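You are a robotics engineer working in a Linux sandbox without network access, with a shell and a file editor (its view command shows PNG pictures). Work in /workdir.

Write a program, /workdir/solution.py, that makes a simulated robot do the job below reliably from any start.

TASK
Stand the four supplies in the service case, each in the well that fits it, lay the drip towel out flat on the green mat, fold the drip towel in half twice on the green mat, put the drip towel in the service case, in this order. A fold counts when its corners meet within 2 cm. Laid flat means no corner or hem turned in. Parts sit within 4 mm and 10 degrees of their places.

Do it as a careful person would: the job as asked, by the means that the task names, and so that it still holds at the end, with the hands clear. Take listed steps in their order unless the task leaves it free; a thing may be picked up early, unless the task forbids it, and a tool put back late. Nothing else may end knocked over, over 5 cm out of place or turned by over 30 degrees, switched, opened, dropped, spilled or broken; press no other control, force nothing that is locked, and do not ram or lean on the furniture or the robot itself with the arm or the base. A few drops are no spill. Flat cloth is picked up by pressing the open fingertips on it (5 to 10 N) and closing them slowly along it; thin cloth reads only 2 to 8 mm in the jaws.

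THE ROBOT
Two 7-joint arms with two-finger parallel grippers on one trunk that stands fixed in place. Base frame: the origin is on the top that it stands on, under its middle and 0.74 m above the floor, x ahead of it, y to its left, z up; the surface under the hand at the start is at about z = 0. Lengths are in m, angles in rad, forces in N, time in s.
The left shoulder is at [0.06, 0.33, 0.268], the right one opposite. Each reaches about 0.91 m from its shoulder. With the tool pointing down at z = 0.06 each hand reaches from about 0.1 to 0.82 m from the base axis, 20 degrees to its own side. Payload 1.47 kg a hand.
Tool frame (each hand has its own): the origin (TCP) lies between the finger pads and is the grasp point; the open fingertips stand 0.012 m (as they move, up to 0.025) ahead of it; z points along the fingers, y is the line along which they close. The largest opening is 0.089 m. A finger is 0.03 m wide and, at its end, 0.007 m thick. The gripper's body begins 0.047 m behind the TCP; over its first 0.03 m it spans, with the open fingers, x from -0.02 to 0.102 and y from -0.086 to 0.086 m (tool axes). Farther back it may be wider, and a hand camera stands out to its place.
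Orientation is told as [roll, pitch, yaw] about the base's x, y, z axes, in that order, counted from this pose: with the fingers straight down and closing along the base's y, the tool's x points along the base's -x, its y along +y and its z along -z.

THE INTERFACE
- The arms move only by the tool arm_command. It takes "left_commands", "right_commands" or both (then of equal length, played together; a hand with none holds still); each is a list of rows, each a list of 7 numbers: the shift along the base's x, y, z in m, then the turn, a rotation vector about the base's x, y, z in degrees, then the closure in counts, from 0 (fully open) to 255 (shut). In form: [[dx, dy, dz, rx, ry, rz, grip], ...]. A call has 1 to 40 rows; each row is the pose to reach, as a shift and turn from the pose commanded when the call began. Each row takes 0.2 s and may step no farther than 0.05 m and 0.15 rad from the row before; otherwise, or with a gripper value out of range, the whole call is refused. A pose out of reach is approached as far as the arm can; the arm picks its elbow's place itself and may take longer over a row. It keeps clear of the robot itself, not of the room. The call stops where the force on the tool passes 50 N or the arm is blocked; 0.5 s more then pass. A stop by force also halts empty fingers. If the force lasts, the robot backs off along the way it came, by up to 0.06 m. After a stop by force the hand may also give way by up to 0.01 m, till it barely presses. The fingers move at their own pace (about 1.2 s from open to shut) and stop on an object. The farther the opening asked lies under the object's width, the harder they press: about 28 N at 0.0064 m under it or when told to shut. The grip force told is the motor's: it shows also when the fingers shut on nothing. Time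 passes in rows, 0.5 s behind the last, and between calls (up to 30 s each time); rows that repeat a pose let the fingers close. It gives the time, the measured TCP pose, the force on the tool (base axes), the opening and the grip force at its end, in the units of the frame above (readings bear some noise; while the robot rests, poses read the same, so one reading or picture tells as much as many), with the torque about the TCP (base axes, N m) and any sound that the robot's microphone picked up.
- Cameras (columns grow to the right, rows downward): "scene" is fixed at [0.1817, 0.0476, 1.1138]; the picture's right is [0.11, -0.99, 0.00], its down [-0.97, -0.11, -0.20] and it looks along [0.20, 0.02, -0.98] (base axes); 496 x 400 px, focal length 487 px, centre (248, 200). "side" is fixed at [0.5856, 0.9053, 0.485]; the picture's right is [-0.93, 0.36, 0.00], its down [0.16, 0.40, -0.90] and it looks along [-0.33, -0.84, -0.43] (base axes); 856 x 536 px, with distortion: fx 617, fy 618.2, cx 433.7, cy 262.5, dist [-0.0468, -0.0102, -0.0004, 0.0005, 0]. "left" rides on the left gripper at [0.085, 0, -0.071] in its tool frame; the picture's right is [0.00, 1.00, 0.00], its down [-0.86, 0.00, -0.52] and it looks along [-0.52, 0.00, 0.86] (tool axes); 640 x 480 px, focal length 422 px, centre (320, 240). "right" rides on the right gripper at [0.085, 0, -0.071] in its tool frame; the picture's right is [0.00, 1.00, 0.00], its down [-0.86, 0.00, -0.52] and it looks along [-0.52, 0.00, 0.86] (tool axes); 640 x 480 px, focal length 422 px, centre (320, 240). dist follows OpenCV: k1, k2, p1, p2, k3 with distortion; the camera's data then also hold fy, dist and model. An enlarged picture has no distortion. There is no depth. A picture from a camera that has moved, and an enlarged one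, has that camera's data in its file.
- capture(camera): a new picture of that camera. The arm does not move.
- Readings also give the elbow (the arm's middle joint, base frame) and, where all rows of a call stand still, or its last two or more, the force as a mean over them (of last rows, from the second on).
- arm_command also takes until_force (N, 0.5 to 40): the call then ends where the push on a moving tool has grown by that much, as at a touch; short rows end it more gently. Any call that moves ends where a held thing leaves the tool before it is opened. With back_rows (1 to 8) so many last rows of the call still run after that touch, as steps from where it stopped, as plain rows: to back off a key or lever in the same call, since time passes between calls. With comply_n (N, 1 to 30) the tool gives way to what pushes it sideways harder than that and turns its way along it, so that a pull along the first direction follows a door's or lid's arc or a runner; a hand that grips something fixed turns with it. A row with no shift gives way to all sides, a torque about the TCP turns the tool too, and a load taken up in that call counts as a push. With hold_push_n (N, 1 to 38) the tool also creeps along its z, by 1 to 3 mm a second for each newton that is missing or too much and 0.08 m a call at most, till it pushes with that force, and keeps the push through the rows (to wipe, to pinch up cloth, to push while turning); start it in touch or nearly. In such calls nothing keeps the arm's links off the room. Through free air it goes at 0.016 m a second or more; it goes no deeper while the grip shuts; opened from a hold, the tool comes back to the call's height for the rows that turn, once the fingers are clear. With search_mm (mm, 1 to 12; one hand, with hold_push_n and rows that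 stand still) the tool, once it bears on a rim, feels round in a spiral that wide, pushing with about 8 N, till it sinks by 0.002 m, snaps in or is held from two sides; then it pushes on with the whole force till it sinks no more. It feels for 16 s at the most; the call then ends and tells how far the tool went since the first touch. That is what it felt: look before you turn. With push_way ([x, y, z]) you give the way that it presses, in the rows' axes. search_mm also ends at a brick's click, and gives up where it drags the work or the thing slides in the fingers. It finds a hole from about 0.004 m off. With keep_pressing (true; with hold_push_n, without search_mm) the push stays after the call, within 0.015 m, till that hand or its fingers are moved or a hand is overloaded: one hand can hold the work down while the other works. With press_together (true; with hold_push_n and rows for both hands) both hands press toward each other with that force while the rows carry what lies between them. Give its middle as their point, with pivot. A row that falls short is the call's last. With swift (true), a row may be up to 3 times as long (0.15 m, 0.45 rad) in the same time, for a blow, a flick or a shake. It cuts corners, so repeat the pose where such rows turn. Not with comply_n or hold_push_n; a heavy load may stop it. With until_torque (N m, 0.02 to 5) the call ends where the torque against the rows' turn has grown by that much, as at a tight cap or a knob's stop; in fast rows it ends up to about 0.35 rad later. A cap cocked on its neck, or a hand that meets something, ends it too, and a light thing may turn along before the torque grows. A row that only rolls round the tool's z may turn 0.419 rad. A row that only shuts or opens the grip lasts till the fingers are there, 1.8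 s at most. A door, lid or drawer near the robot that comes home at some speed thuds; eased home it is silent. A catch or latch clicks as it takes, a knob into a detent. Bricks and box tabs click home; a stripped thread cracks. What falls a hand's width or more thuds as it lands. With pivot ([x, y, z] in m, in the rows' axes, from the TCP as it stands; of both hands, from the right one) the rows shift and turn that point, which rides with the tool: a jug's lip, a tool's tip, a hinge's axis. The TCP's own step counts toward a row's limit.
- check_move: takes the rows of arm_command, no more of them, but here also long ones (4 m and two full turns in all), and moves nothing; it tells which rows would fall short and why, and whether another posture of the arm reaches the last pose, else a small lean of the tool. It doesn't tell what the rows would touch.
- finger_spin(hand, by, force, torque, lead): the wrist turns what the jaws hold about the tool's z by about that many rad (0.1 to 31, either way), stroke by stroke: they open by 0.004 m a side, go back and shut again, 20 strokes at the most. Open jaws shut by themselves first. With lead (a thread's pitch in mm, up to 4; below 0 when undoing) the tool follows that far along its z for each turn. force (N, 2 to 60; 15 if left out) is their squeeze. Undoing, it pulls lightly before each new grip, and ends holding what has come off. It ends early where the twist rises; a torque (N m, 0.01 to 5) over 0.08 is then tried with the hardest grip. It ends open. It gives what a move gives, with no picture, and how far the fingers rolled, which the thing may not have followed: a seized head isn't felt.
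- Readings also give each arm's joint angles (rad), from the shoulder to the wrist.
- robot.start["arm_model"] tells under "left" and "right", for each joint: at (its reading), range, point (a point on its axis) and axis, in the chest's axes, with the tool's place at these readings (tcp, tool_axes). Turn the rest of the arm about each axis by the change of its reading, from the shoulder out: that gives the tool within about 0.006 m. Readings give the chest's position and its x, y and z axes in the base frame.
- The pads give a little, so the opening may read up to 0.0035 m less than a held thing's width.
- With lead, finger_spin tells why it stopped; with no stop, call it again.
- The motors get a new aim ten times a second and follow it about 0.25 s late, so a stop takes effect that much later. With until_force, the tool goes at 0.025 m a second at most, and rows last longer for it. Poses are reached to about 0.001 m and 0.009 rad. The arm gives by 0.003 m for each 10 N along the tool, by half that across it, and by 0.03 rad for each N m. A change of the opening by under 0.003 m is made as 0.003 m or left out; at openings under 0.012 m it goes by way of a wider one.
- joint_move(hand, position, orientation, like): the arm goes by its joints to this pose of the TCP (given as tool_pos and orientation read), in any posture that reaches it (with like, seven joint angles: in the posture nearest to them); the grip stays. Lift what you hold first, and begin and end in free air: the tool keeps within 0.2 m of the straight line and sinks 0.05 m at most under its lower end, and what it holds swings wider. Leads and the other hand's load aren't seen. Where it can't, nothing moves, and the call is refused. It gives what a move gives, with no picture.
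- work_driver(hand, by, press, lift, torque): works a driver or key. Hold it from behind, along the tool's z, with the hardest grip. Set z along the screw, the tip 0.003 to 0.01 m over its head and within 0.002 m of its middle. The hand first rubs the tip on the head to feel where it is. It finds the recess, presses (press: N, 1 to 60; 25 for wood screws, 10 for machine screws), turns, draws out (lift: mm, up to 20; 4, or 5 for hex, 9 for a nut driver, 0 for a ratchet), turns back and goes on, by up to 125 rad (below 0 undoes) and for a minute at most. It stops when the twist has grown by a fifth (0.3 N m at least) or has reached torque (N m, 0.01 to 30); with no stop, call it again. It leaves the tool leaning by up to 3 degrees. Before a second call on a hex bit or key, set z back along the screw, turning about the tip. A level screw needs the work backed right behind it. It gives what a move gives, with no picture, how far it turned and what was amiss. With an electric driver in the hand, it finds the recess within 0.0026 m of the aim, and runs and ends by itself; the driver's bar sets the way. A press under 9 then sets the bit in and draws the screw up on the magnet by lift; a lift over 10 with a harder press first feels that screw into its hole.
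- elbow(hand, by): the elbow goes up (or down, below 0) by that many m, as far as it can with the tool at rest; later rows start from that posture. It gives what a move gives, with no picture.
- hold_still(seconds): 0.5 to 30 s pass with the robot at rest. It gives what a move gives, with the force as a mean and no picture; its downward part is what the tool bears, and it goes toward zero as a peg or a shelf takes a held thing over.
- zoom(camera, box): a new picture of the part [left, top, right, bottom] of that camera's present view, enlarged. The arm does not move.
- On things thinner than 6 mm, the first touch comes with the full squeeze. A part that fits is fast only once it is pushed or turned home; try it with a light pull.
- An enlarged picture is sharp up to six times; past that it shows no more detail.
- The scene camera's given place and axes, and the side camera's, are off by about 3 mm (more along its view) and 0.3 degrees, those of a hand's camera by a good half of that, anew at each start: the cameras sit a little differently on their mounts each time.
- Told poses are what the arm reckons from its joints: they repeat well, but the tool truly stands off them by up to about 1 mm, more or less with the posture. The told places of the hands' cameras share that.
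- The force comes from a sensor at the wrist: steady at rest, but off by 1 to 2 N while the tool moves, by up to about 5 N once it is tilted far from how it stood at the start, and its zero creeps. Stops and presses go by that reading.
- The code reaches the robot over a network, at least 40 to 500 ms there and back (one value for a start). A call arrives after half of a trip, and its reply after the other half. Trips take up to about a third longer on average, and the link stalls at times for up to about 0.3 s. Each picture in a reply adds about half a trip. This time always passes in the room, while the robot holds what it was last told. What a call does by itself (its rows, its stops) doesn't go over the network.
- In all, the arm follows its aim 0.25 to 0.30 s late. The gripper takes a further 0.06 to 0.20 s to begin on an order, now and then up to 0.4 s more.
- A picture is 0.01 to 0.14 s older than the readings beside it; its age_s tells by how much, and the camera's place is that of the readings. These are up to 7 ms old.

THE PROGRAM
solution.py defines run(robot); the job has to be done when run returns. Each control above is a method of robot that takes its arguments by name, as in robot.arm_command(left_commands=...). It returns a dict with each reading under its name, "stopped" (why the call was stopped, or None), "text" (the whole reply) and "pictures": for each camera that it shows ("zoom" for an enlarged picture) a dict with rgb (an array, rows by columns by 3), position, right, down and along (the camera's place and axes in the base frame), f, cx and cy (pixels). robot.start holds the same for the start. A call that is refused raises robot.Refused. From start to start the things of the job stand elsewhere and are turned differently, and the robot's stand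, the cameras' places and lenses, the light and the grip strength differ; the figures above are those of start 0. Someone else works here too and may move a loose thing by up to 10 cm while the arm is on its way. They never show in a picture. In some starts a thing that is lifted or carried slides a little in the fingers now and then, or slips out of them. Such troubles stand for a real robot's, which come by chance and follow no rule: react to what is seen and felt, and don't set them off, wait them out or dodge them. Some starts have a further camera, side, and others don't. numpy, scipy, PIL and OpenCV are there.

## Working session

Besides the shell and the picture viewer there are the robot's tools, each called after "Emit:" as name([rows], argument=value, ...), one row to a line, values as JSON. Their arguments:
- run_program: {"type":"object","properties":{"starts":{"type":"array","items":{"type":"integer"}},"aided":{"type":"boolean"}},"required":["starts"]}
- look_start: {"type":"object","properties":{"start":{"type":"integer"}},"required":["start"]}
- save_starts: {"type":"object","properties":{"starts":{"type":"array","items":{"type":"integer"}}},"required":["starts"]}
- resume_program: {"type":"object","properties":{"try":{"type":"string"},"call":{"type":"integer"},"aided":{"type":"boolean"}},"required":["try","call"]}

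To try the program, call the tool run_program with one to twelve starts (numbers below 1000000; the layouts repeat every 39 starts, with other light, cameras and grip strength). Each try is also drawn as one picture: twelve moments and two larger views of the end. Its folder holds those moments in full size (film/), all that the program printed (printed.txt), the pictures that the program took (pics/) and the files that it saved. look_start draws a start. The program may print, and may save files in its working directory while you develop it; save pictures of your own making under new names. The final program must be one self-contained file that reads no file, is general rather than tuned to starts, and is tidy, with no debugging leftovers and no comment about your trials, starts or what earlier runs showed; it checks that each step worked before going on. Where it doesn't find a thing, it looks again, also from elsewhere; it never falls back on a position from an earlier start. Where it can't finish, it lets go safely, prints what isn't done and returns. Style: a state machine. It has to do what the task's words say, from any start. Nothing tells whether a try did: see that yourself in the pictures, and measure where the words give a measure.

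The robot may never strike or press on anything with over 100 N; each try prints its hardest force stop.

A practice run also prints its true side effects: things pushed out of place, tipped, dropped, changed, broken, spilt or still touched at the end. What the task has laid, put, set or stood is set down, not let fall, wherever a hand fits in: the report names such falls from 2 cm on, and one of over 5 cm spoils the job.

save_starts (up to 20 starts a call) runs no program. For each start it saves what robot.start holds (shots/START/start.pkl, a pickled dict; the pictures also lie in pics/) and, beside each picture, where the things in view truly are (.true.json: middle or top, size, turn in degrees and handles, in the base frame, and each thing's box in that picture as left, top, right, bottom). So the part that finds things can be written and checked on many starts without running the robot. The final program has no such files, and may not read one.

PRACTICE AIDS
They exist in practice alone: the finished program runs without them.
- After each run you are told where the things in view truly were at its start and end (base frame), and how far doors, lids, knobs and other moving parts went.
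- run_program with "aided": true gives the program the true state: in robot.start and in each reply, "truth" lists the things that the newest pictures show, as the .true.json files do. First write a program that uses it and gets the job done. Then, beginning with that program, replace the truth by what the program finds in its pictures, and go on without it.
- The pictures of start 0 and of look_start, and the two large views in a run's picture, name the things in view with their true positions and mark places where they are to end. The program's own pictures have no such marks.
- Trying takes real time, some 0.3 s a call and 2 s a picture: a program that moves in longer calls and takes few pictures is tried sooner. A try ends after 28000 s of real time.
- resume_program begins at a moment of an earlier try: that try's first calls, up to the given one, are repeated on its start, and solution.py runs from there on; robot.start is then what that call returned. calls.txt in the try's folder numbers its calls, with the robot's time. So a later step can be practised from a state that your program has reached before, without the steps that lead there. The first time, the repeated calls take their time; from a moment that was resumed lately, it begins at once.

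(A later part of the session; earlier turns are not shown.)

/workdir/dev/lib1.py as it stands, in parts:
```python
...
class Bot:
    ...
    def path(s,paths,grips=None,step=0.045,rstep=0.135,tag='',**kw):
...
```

```bash
cd /workdir; ls runs/047_start60599 runs/047_start60599/film; for d in runs/047_*; do echo "== $d: $(tail -1 $d/calls.txt)"; sort $d/printed.txt | uniq -c | sort -rn | head -8; done; grep -n "def haul" -A32 solution.py; ls dev | head -100
```

```text
runs/047_start60599:
calls.txt
film
film.png
pics
printed.txt
solution.py

runs/047_start60599/film:
00_0s.png
01_39s.png
02_98s.png
03_146s.png
04_231s.png
05_323s.png
06_512s.png
07_710s.png
08_876s.png
09_1025s.png
10_1262s.png
11_1404s.png
== runs/047_start115487: 603 1420.8 s capture
      1 Setback in FOLD_AGAIN: the towel is not in the fingers.
      1 Setback in FLATTEN: the towel is not in the fingers.
      1 Done: the supplies stand in their wells and the folded towel lies in the case.
== runs/047_start238301: 768 2051.9 s capture
      1 Setback in FLATTEN: the right arm cannot go there.
      1 Done: the supplies stand in their wells and the folded towel lies in the case.
== runs/047_start306943: 240 533.5 s capture
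      1 Done: the supplies stand in their wells and the folded towel lies in the case.
== runs/047_start358082: 220 571.8 s capture
      1 Done: the supplies stand in their wells and the folded towel lies in the case.
== runs/047_start487980: 273 590.3 s capture
      1 Done: the supplies stand in their wells and the folded towel lies in the case.
== runs/047_start516522: 1391 3059.4 s joint_move
     60 Setback in INSPECT: the towel is not in view.
     30 Setback in FLATTEN: neither hand reaches the towel.
      1 Setback in FLATTEN: the towel is not in the fingers.
      1 Not done: lay the towel flat; fold it once; fold it again; put it in the case.
== runs/047_start60599: 571 1404.2 s capture
      2 Setback in FLATTEN: the towel is not in the fingers.
      1 Setback in FOLD_AGAIN: the towel is not in the fingers.
      1 Done: the supplies stand in their wells and the folded towel lies in the case.
== runs/047_start668634: 282 595.4 s capture
      1 Done: the supplies stand in their wells and the folded towel lies in the case.
== runs/047_start677912: 380 898.8 s capture
      1 Done: the supplies stand in their wells and the folded towel lies in the case.
== runs/047_start797034: 1211 2836.9 s capture
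      2 Setback in FLATTEN: the towel is not in the fingers.
      1 Setback in FOLD_AGAIN: the towel is not in the fingers.
      1 Setback in FLATTEN: the left hand did not arrive.
      1 Done: the supplies stand in their wells and the folded towel lies in the case.
== runs/047_start839465: 277 683.5 s capture
      2 Setback in STAND: the power bridge did not go into its well.
      1 Done: the supplies stand in their wells and the folded towel lies in the case.
== runs/047_start886591: 275 637.7 s capture
      1 Done: the supplies stand in their wells and the folded towel lies in the case.
514:    def haul(self, paths, step=0.045):
515-        """Like run, but goes on after a slip or a passing jolt, so that the cloth is still laid down."""
516-        rows = subdivide({hand: [self.pose(hand)] + paths[hand] for hand in paths}, step)
517-        for _ in range(3):
518-            stopped = self.move({hand: rows[hand][1:] for hand in rows}, step + 0.004)
519-            if not any(word in (stopped or "") for word in HARMLESS) or max(norm(self.force(hand)) for hand in HANDS) > 10:
520-                break
521-            done = np.argmin(sum(np.array([norm(row.p - self.pose(hand).p) for row in rows[hand][:-1]])
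522-                                 for hand in rows))
523-            rows = {hand: rows[hand][done:] for hand in rows}
524-        self.expect({hand: path[-1] for hand, path in paths.items()})
525-
526-    def expect(self, poses, tolerance=ARRIVED):
527-        for hand, pose in poses.items():
528-            if norm(self.pose(hand).p - pose.p) > tolerance:
529-                raise Setback(f"the {hand} hand did not arrive")
530-
531-    def run(self, paths, step=0.045, tolerance=ARRIVED):
532-        """Like move, but the hands have to arrive."""
533-        self.move(paths, step)
534-        self.expect({hand: path[-1] for hand, path in paths.items()}, tolerance)
535-
536-    def grip(self, hands, *closures, **options):
537-        """Works the fingers through the closures, a row each, while the hands stand still."""
538-        return self.command({hand: [self.pose(hand)] * (len(closures) + 1) for hand in hands}, closures, **options)
539-
540-
541-# ---------------------------------------------------------------- seeing
542-
543-MAP_CELL = 0.0015
544-MAP_CORNER = vec(0.0, -0.8)
545-MAP_SHAPE = (540, 1000)
546-
__pycache__
a.txt
an1.py
b.txt
bf.py
bl.py
bo.py
bz.py
cg.py
ck.py
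cl.py
cm.py
cn.py
core.py
cs.py
exp1.py
exp10.py
exp11.py
exp12.py
exp13.py
exp14.py
exp15.py
exp16.py
exp17.py
exp18.py
exp19.py
exp2.py
exp20.py
exp21.py
exp22.py
exp23.py
exp24.py
exp3.py
exp4.py
exp5.py
exp6.py
exp7.py
exp8.py
exp9.py
f1.py
fake.py
fin0.py
fin1.py
fin2.py
fin3.py
final_045.py
final_047.py
fl.py
fl0.py
fl1.py
flap.py
flap2.py
fv.py
gp.py
harness.py
hi.py
kin.py
ld.py
lg.sh
lib0.py
lib1.py
lib7.py
m0.png
m1.png
mont.py
off.py
old2_e_towel.py
old3_e_towel.py
old_e_towel.py
ov.py
qt.py
rim.py
rp.py
se.py
sl.py
sq0.py
sr.py
src_bak_ctx10
src_bak_ctx11
src_bak_ctx12
src_bak_ctx14
src_bak_ctx15
src_bak_ctx8
src_bak_ctx9
st.py
st.sh
st1.py
st2.py
st3.py
sum.sh
sum2.py
sup0.py
sup1.py
sup2.py
sup3.py
sup4.py
sup5.py
sup6.py
sup7.py
t.py
```

```bash
cd /workdir; cat src/f_supplies.py; grep -n "WELL\|class Supply\|SUPPLIES" src/e_models.py
```

```text
# ---------------------------------------------------------------- the case and the supplies

FLOOR = 0.004                     # height of the floors of the supply tray, the case and its wells
RIM = 0.02                        # height of the wells' rims
CASE_SIZE = vec(0.204, 0.256)
CASE_MIDDLE = vec(0.0, 0.1006)    # the case's own axes begin at the row of wells, and x runs along it
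COMPARTMENT_MIDDLE = vec(0.0, 0.1246)
COMPARTMENT_SIZE = vec(0.196, 0.199)
ROUND = 12                        # turns at which a round thing may be taken
GREEN, PURPLE, RED = ((-1, 1, 0), (0, 1, -1)), ((1, -1, 0), (0, -1, 1)), ((1, -2, 1), (1, 0, -1))


def block(size, low, high, centre=(0.0, 0.0)):
    return Solid(ring(size, low, centre), ring(size, high, centre))


def flask(width, shoulder, neck, top):
    return Model([Solid(ring(width, 0), ring(width, shoulder), ring(0.0163, neck)), block(0.0161, neck, top)])


class Supply(NamedTuple):
    name: str
    model: Model
    width: float                  # between the fingers
    symmetry: int                 # the number of turns about its axis in which it looks the same
    tint: tuple                   # weights of red, green and blue; its colour makes both sums high
    spot: tuple                   # size and height of the coloured part
    least_score: float            # its edges match at least this well where it truly is
    grip: float                   # height of the fingertips over its foot
    well_size: object
    well_x: float

    def turns(self):
        return np.arange(self.symmetry) * 2 * np.pi / self.symmetry

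    def slides(self, shift, spin):
        return slides(shift, spin * (self.symmetry != ROUND))

    def height(self):
        return self.model.solids[-1].spots[:, 2].max()

    def well(self, case):
        return case.times(upright(vec(self.well_x, 0, FLOOR), 0.0))

    def grasp(self, pitch):
        """The tool's pose in the supply's axes; with a pitch above zero the hand camera rises over it."""
        return tool(vec(0, 0, self.grip + 0.025 * np.cos(pitch) + 0.015 * abs(np.sin(pitch))), 0.0, (pitch, 0.0))

    def in_hand(self, grasp, room):
        """Points on the supply and on the hand round it, in the tool's axes."""
        return np.vstack([hand_points(self.width + room), grasp.local(self.model.solids[0].spots)])


SUPPLIES = (
    Supply("power bridge",
           Model([block((0.052, 0.012), 0, 0.029), Solid(ring((0.018, 0.0023), 0.029), ring((0.008, 0.0023), 0.0374))]),
           0.012, 2, GREEN, (0.0017, 0.04), 0.42, 0.018, (0.0541, 0.0143), 0.0638),
    Supply("test strip tub", Model([block((0.0235, 0.0235), 0, 0.047), block((0.0245, 0.0245), 0.047, 0.055)]),
           0.025, 4, PURPLE, (0.005, 0.029), 0.32, 0.029, (0.0262, 0.0262), 0.011),
    Supply("dye dropper", flask(0.021, 0.043, 0.049, 0.063),
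           0.021, ROUND, RED, (0.006, 0.032), 0.41, 0.029, 0.0229, -0.0297),
    Supply("inhibitor bottle", flask(0.028, 0.048, 0.0555, 0.07),
           0.028, ROUND, GREEN, (0.008, 0.044), 0.4, 0.029, 0.0298, -0.0726))
WALLS = Model([block((0.004, CASE_SIZE[1]), 0, 0.03, CASE_MIDDLE + (x, 0)) for x in (-0.1, 0.1)]
              + [block((CASE_SIZE[0], 0.004), 0, 0.03, CASE_MIDDLE + (0, y)) for y in (-0.126, 0.126)])
WELL_RIMS = [ring(supply.well_size, RIM, (supply.well_x, 0)) for supply in SUPPLIES]
WELLS = Model([block((0.196, 0.0485), 0, RIM, (0, 0.0008))], WELL_RIMS)
CASE = Model(WALLS.solids + WELLS.solids, WELL_RIMS)


def footprint(pose, middle, size):
    return Square(pose.place(at(middle, 0))[:2], heading(pose.R[:, 0]), size)


def case_guesses(view, waiting):
    """Poses at which the picture shows a dark box with a lighter strip, and dark holes for the waiting supplies."""
    cell, points = 2 * MAP_CELL, map_points(RIM)[::2, ::2]
    light = view.sample(blur(np.log(np.float32(view.rgb).mean(2) + 40), 1), points)
    light = np.where(view.sees(points), light, np.median(light[view.sees(points)]))
    offsets, empty, found = np.moveaxis(np.mgrid[-60:61, -60:61], 0, -1) * cell, len(waiting) / len(SUPPLIES), []
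    for angle in np.radians(np.arange(0, 360, 4)):
        local = Square(vec(0, 0), angle, CASE_SIZE).local(offsets) + CASE_MIDDLE
        outside, holes = Square(CASE_MIDDLE, 0.0, CASE_SIZE).beyond(local), np.zeros(local.shape[:2], bool)
        for supply in waiting:
            holes |= Square(vec(supply.well_x, 0), 0.0, supply.well_size * vec(0.7, 0.7)).beyond(local) < 0
        head = (outside < 0) & (local[..., 1] < 0.023)
        parts = (((outside > 0.004) & (outside < 0.018), 1), ((outside < 0) & (local[..., 1] > 0.03), -1), (holes, -empty),
                 (head & (outside < -0.004) & ~holes, 0.3 + 0.7 * empty), (head & (outside > -0.006), 0.3 * (empty - 1)))
        scores = cv2.filter2D(light, -1, np.float32(sum(weight * part / max(part.sum(), 1) for part, weight in parts)))
        centre = points[np.unravel_index(scores.argmax(), scores.shape)][:2]
        found.append((scores.max(), angle, Square(centre, angle, CASE_SIZE).place(*-CASE_MIDDLE)))
    return [upright(at(origin, 0), angle) for _, angle, origin in sorted(found, key=lambda f: -f[0])[:4]]


def colour_spots(view, supply, others):
    """Points at which the picture shows spots of the supply's colour, the clearest first."""
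    size, height = supply.spot
    sigma = size * view.focal / view.eye[2]
    tint = blur((np.log(np.float32(view.rgb) + 30) @ np.float32(supply.tint).T).min(2), sigma).clip(-0.05)
    spots = (tint - cv2.morphologyEx(tint, cv2.MORPH_OPEN, np.ones((int(6 * sigma),) * 2))) * view.clear
    rows, columns = np.nonzero((spots == ndimage.maximum_filter(spots, 21)) & (spots > 0.07))
    order = np.argsort(-spots[rows, columns])
    points = [at(point, height) for point in view.on_plane(np.column_stack([columns, rows])[order], height)]
    return [point for point in points if not any(other.hides(view.eye, point[None], 0.003)[0] for other in others)]


def find_supply(view, supply, last, others):
    """The supply where it was last seen, or else at a spot of its colour; it has no score if it is at neither."""
    if last:
        found = last.fitted([view], supply.slides(0.004, 0.05), others)
        if found.score > supply.least_score:
            return found
    yaws = [0.0] if supply.symmetry == ROUND else np.arange(0, 2 * np.pi / supply.symmetry, 0.3)
    for spot in colour_spots(view, supply, [other for other in others if other.model is not CASE])[:4]:
        found = best_of(Thing(supply.model, upright(at(spot, FLOOR), yaw)).fitted([view], supply.slides(0.013, 0.2), others)
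                        for yaw in yaws).fitted([view], supply.slides(0.008, 0.05), others)
        if found.score > supply.least_score:
            return found
    return best_of([])


def hand_points(opening):
    """Points on the fingers, the gripper's body and its camera, in the tool's axes."""
    fingers = [(x, side * (opening / 2 + y), z) for x in (-0.015, 0, 0.015) for side in (-1, 1)
               for z, thickness in ((0.024, 0.007), (0.01, 0.009), (-0.005, 0.012), (-0.02, 0.02), (-0.035, 0.03))
               for y in (0, thickness)]
    body = [(x, y, -0.047) for x in (-0.02, 0.02) for y in np.linspace(-0.06, 0.06, 7)]
    return np.array(fingers + body + [(x, y, -0.047) for x in np.linspace(0.06, 0.105, 4) for y in (-0.02, 0, 0.02)])


# ---------------------------------------------------------------- standing the supplies

PITCHES = (0.0, 0.25, -0.2, 0.5, 0.75, -0.45)
APPROACH_ROOM = 0.016             # the jaws open this much wider than a supply to come down round it
RELEASE_ROOM = 0.008
CARRY_LOW, CARRY_HIGH = 0.038, 0.083      # a supply is lifted this far to clear the case, or the other supplies
COCKED = 0.003                    # a supply whose top is this much too high does not stand home
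CLOSE_LOOK = 0.075
ABOVE = 0.13
LOOKOUTS = ((0.03, 0.37, 0.46), (0.13, 0.33, 0.36), (-0.04, 0.33, 0.38), (0.08, 0.22, 0.38), (0.08, 0.5, 0.38))
FARTHEST_SHOVE = 0.16             # the case is sought no farther than this from where it was last seen
CASE_SCORE = 0.46                 # the case's edges match at least this well where it truly is


class Transfer(NamedTuple):
    """A supply's way to its well: the tool's pose in its axes, at both ends, and how high it is carried."""
    grasp: Pose
    pick: Pose
    place: Pose
    lift: float

    def to_supply(self):
        return [self.place.raised(ABOVE), self.pick.raised(ABOVE), self.pick.raised(CLOSE_LOOK)]

    def to_well(self):
        return [self.pick.raised(self.lift), self.place.raised(self.lift), self.place.raised(RIM - FLOOR + 0.008)]

    def way_out(self):
        return [self.place.raised(CLOSE_LOOK), self.place.raised(ABOVE).toward(self.pick.raised(ABOVE), 0.5)]

    def waypoints(self):
        return ([self.place.raised(ABOVE), self.place.raised(CLOSE_LOOK)] + self.to_supply() + [self.pick]
                + self.to_well() + [self.place] + self.way_out())


class SupplyWork:
    """Finds the case and the supplies, and stands them in their wells with the left hand."""

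    def __init__(self, body):
        self.body = body
        self.case = None
        self.things = {}
        self.seated = set()

    def others(self, supply):
        return [Thing(CASE, self.case)] + [thing for name, thing in self.things.items() if name != supply.name]

    def waiting(self):
        return [supply for supply in SUPPLIES if supply.name not in self.seated]

    def lookouts(self, mat, first):
        """Pictures of the table to the left of the mat, from one place after another."""
        for ahead, left, height in np.roll(LOOKOUTS, -first, 0):
            aim = mat.place(ahead, left)
            eye = at(aim + vec(max(0.0, 0.4 - aim[0]), -0.04), height)
            self.body.go_to("left", [camera_pose(eye, at(aim, 0), vec(x, y)) for y in (-1, 1) for x in (0, -0.5, 0.5)])
            if self.body.opening("left") < 0.085:
                self.body.grip(["left"], 0)
            yield self.body.picture("left")

    def seated_in(self, case):
        return {supply.name: Thing(supply.model, supply.well(case)) for supply in SUPPLIES if supply.name in self.seated}

    def locate_case(self, view):
        """Finds the case in the picture, if it is there; the seated supplies go where it goes."""
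        def near(pose, shift):
            things = {**self.things, **self.seated_in(pose)}
            return Thing(CASE, pose).fitted([view], slides(shift, 7.5 * shift), things.values())

        found = near(self.case, 0.004) if self.case else best_of([])
        if found.score < CASE_SCORE + 0.1:
            found = best_of([found] + [near(guess, 0.008) for guess in case_guesses(view, self.waiting())
                                       if not self.case or norm(guess.p - self.case.p) < FARTHEST_SHOVE])
        dbg('case', found)
        if found.score < CASE_SCORE:
            return False
        self.case = found.pose
        self.things.update(self.seated_in(self.case))
        return True

    def survey(self, mat, first):
        """Looks till it has seen the case and the supplies that still wait, or has looked everywhere."""
        things = None
        for view in self.lookouts(mat, first):
            if things is None and self.locate_case(view):
                things = {name: self.things[name] for name in self.seated}
            for supply in self.waiting()[::-1]:
                if things is not None and supply.name not in things:
                    others = [Thing(CASE, self.case), *things.values()]
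                    found = find_supply(view, supply, self.things.get(supply.name), others)
                    dbg('found', supply.name, found)
                    if found.score:
                        things[supply.name] = found
            if things and len(things) == len(SUPPLIES):
                break
        if things is None:
            raise Setback("the service case is not in view")
        self.things = things

    def obstacles(self):
        """Balls that stand for the case and for the supplies."""
        return {"case": footprint(self.case, CASE_MIDDLE, CASE_SIZE).wall_balls(0.03),
                **{name: thing.balls(0.003) for name, thing in self.things.items()}}

    def compartment(self):
        return footprint(self.case, COMPARTMENT_MIDDLE, COMPARTMENT_SIZE)

    def clearance(self, supply, poses, points):
        cloud = np.vstack([pose.place(points) for pose in poses])
        return min(other.distance(cloud) for other in self.others(supply))

    def transfer(self, supply, grasp, pick, place):
        """The transfer on which the supply is carried as low as it can be."""
        low = subdivide({"left": [pick.raised(CARRY_LOW), place.raised(CARRY_LOW)]}, 0.008, 0.1)["left"]
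        clear = self.clearance(supply, low, supply.in_hand(grasp, 0.0)) > 0.007
        return Transfer(grasp, pick, place, CARRY_LOW if clear else CARRY_HIGH)

    def tool_poses(self, supply, pose, grasp, room):
        """The tool poses that hold the supply at this pose with the hand clear of other things, the easiest first."""
        arm, found = self.body.arms["left"], []
        for turned in supply.turns():
            held = pose.spun(turned).times(grasp)
            if self.clearance(supply, [held, held.raised(0.02)], hand_points(supply.width + room)) > 0.001:
                q = arm.postures(held, self.body.joints("left"))
                if len(q):
                    found.append((np.percentile(arm.strain(q, arm.balls(q)), 15), held))
        return sorted((option for option in found if option[0] < UNFIT), key=lambda option: option[0])

    def transfers(self, supply):
        """Plans by which to move the supply to its well, each with its transfer."""
        standing, options = self.things[supply.name].pose, []
        for pitch in PITCHES:
            places = self.tool_poses(supply, supply.well(self.case), supply.grasp(pitch), RELEASE_ROOM)
            options += [(strain + 1.5 * pitch ** 2 - 0.1 * pitch, pitch, place) for strain, place in places[:2]]
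            if options and min(option[0] for option in options) < 0.1:
                break
        for _, pitch, place in sorted(options, key=lambda option: option[0]):
            grasp = supply.grasp(pitch)
            picks = sorted(self.tool_poses(supply, standing, grasp, APPROACH_ROOM + 0.004),
                           key=lambda option: option[0] + norm(rotvec_between(option[1].R, place.R)))
            for _, pick in picks[:3]:
                transfer = self.transfer(supply, grasp, pick, place)
                dbg('transfer option', pitch)
                yield self.body.plan({"left": [transfer.waypoints()]}), transfer
        yield NO_PLAN, None

    def sight_well(self, supply, place):
        """Looks at the well from close by; returns the tool pose that seats the supply."""
        self.body.run({"left": [place.raised(CLOSE_LOOK)]}, 0.02)
        hiding = [Thing(WALLS, self.case), *self.things.values()]
        case = Thing(WELLS, self.case).fitted([self.body.picture("left")], slides(0.006, 0.03), hiding)
        dbg('well look', supply.name, case)
        if case.score < 0.4:
            raise Setback("the service case is no longer there")
        place, self.case = case.pose.times(self.case.inverse()).times(place), case.pose
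        return place

    def sight_supply(self, supply, transfer):
        """Looks at the supply from close by; returns the tool pose that takes it."""
        self.body.run({"left": transfer.to_supply()}, 0.03)
        view, others = self.body.picture("left"), self.others(supply)
        expected = Thing(supply.model, transfer.pick.times(transfer.grasp.inverse()))
        seen = best_of(expected.fitted([view], supply.slides(shift, 0.1), others) for shift in (0.005, 0.012))
        dbg('close look', supply.name, seen)
        if seen.score < supply.least_score:
            self.things[supply.name] = find_supply(view, supply, None, others)
            if not self.things[supply.name].score:
                del self.things[supply.name]
            raise Setback(f"the {supply.name} is no longer there")
        self.things[supply.name] = seen
        return seen.pose.times(transfer.grasp)

    def holds(self, supply):
        return self.body.grips["left"] == SHUT and -0.005 < self.body.opening("left") - supply.width < 0.003

    def take(self, supply, pick):
        if self.body.move({"left": [pick.raised(0.055), pick]}, 0.01, until_force=5.0):
            raise Setback(f"the hand met something on its way to the {supply.name}")
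        self.body.grip(["left"], SHUT)
        if not self.holds(supply):
            raise Setback(f"the {supply.name} is not squarely in the fingers")

    def seat(self, supply, place):
        """Lowers the held supply into its well, feeling for it if it meets the rim; tells if it is down."""
        body = self.body
        body.move({"left": [place.raised(-0.006)]}, 0.0022, until_force=4.0)
        dbg('lowered', round(body.pose("left").p[2] - place.p[2], 4))
        if body.pose("left").p[2] > place.p[2] + 0.004 and self.holds(supply):
            body.grip(["left"], SHUT, SHUT, hold_push_n=9.0, search_mm=4.0, push_way=[0, 0, -1])
            dbg('searched', body.pose("left").p - place.p)
        return body.pose("left").p[2] < place.p[2] + 0.008 and self.holds(supply)

    def release(self, supply, grasp):
        body = self.body
        self.things[supply.name] = Thing(supply.model, body.pose("left").times(grasp.inverse()).at_height(FLOOR))
        body.grip(["left"], closure(supply.width + RELEASE_ROOM))
        body.run({"left": [body.pose("left").raised(0.045)]}, 0.015)

    def stands_home(self, supply, held):
        """Feels for the top of the supply that was let go at this pose; if it stands cocked, takes it again."""
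        body, top = self.body, held.raised(supply.height() - supply.grip)
        body.run({"left": [top.raised(0.025)]}, 0.015)
        body.grip(["left"], SHUT)
        touched = body.move({"left": [top.raised(-0.005)]}, 0.0025, until_force=4.0)
        excess = body.pose("left").p[2] - top.p[2]
        dbg('top', touched and touched[:60], round(excess, 4))
        body.run({"left": [top.raised(0.025)]}, 0.015)
        body.grip(["left"], closure(supply.width + RELEASE_ROOM))
        if excess > COCKED:
            self.take(supply, held)
        return bool(touched) and excess <= COCKED

    def set_aside(self, supply, transfer):
        """Stands the held supply on the floor of the compartment, or else where it stood, to take it afresh."""
        body, spot = self.body, transfer.place.shifted(self.case.R @ at(COMPARTMENT_MIDDLE - (supply.well_x, 0), 0))
        if (self.clearance(supply, [spot], supply.in_hand(transfer.grasp, APPROACH_ROOM)) < 0.01
                or body.plan({"left": [[body.pose("left"), spot.raised(CARRY_HIGH), spot]]}, held=["left"]) is NO_PLAN):
            spot = transfer.pick
        height = spot.p[2] + CARRY_HIGH
        body.move({"left": [body.pose("left").at_height(height), spot.at_height(height), spot.raised(0.02)]}, 0.025)
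        body.move({"left": [spot.raised(-0.012)]}, 0.003, until_force=4.0)
        self.release(supply, transfer.grasp)

    def stand(self, supply):
        """Moves one supply to its well."""
        body = self.body
        plan, transfer = handiest(self.transfers(supply), 1.5)
        body.enter(plan)
        body.grips["left"] = closure(supply.width + APPROACH_ROOM)
        transfer = transfer._replace(place=self.sight_well(supply, transfer.place))
        transfer = transfer._replace(pick=self.sight_supply(supply, transfer))
        self.take(supply, transfer.pick)
        if not body.move({"left": transfer.to_well()}, 0.02) and self.seat(supply, transfer.place):
            held = body.pose("left").at_height(transfer.place.p[2])
            self.release(supply, transfer.grasp)
            if self.stands_home(supply, held):
                self.seated.add(supply.name)
                body.move({"left": transfer.way_out()})
                return
        if self.holds(supply):
            self.set_aside(supply, transfer)
        raise Setback(f"the {supply.name} did not go into its well")
```

```bash
cd /workdir; cat > dev/ends.py <<'EOF'
import cv2, glob, os, numpy as np
ds=[d for d in sorted(glob.glob('/workdir/runs/047_*')) if '516522' not in d]
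ims=[]
for d in ds:
    f=max((p for p in glob.glob(d+'/pics/*_left.png')),key=lambda p:int(os.path.basename(p).split('_')[0]))
    im=cv2.imread(f)[20:460,100:560]; im=cv2.resize(im,(480,459)); cv2.putText(im,d.split('start')[1],(5,22),0,0.8,(0,0,255),2); ims.append(im)
ims.append(0*ims[0])
cv2.imwrite('/workdir/dev/ends047.png',np.vstack([np.hstack(ims[i:i+4]) for i in range(0,12,4)]))
big=[]
for d in ds:
    im=cv2.imread(d+'/film.png')[600:1000,0:640]; im=cv2.resize(im,None,fx=1.5,fy=1.5,interpolation=cv2.INTER_CUBIC); cv2.putText(im,d.split('start')[1],(5,22),0,0.8,(0,0,255),2); big.append(im)
big.append(0*big[0])
for k in range(3):
    p=big[4*k:4*k+4]; cv2.imwrite(f'/workdir/dev/truth047_{k}.png',np.vstack([np.hstack(p[:2]),np.hstack(p[2:])]))
EOF
python3 dev/ends.py; ls dev/sum*; cat dev/sum2.py | head -40
```

```text
dev/sum.sh
dev/sum2.py
import sys,glob,re,json,numpy as np
RUN=sys.argv[1]
def sp(l):
    C=np.array(json.loads(l[l.index('[['):])); d=sorted(np.hypot(*(C[i]-C[j])) for i in range(4) for j in range(i)); lo=float(l.split(' top')[0].split()[-1])
    return lo,d
for d in sorted(glob.glob(f'/workdir/runs/{RUN}_start*/'),key=lambda d:int(d.split('start')[-1].strip('/'))):
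    out=[]; st=None; sup=''
    for l in open(d+'log.txt'):
        l=l.rstrip()
        if l.startswith('STATE'): st=l.split()[1]
        if l.startswith('variant'): out.append(l[8:].replace("'",'').replace(' ',''))
        elif l.startswith('SUPPLIES'): sup=l
        elif l.startswith('searched'): out.append('srch')
        elif l.startswith('SETBACK'): out.append('<'+l[8:60]+'>')
        elif l.startswith('act'): out.append(l.split()[1])
        elif l.startswith('spread plan'): out.append('['+' '.join(l.split()[2:])+']')
        elif l.startswith('pinched') and st in('FOLD_AGAIN','STOW'): out.append('w%.0f'%(1e4*w))
        elif l.startswith(('towel ','stowed ','  st ')) and '[[' in l:
            lo,dd=sp(l); tag=l.split()[1]+':' if l.startswith('  st') else ''
            if l.startswith('  st a'): continue
            out.append(f'{tag}{lo}' if lo>0.6 and not tag else f'{tag}S{dd[1]:.0f}' if lo>0.4 and not tag else f'{tag}Q{dd[-1]:.0f}')
        elif l.startswith(('Traceback','  File')) or 'Error' in l[:30]: out.append('!!'+l[:80])
        elif 'STOP' in l and 'until' not in l: out.append('!'+st+':'+l.split('STOP')[1][:40])
        m=re.search(r' w=([\d.]+)',l)
        if m: w=float(m.group(1))
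    t=re.findall(r'\[(\d+)\.\d/(\d+)\]',open(d+'log.txt').read())[-1]
    print('==',d.split('start')[-1].strip('/'),t,' '.join(out))
    if len(sys.argv)>2: print('    ',sup)
```

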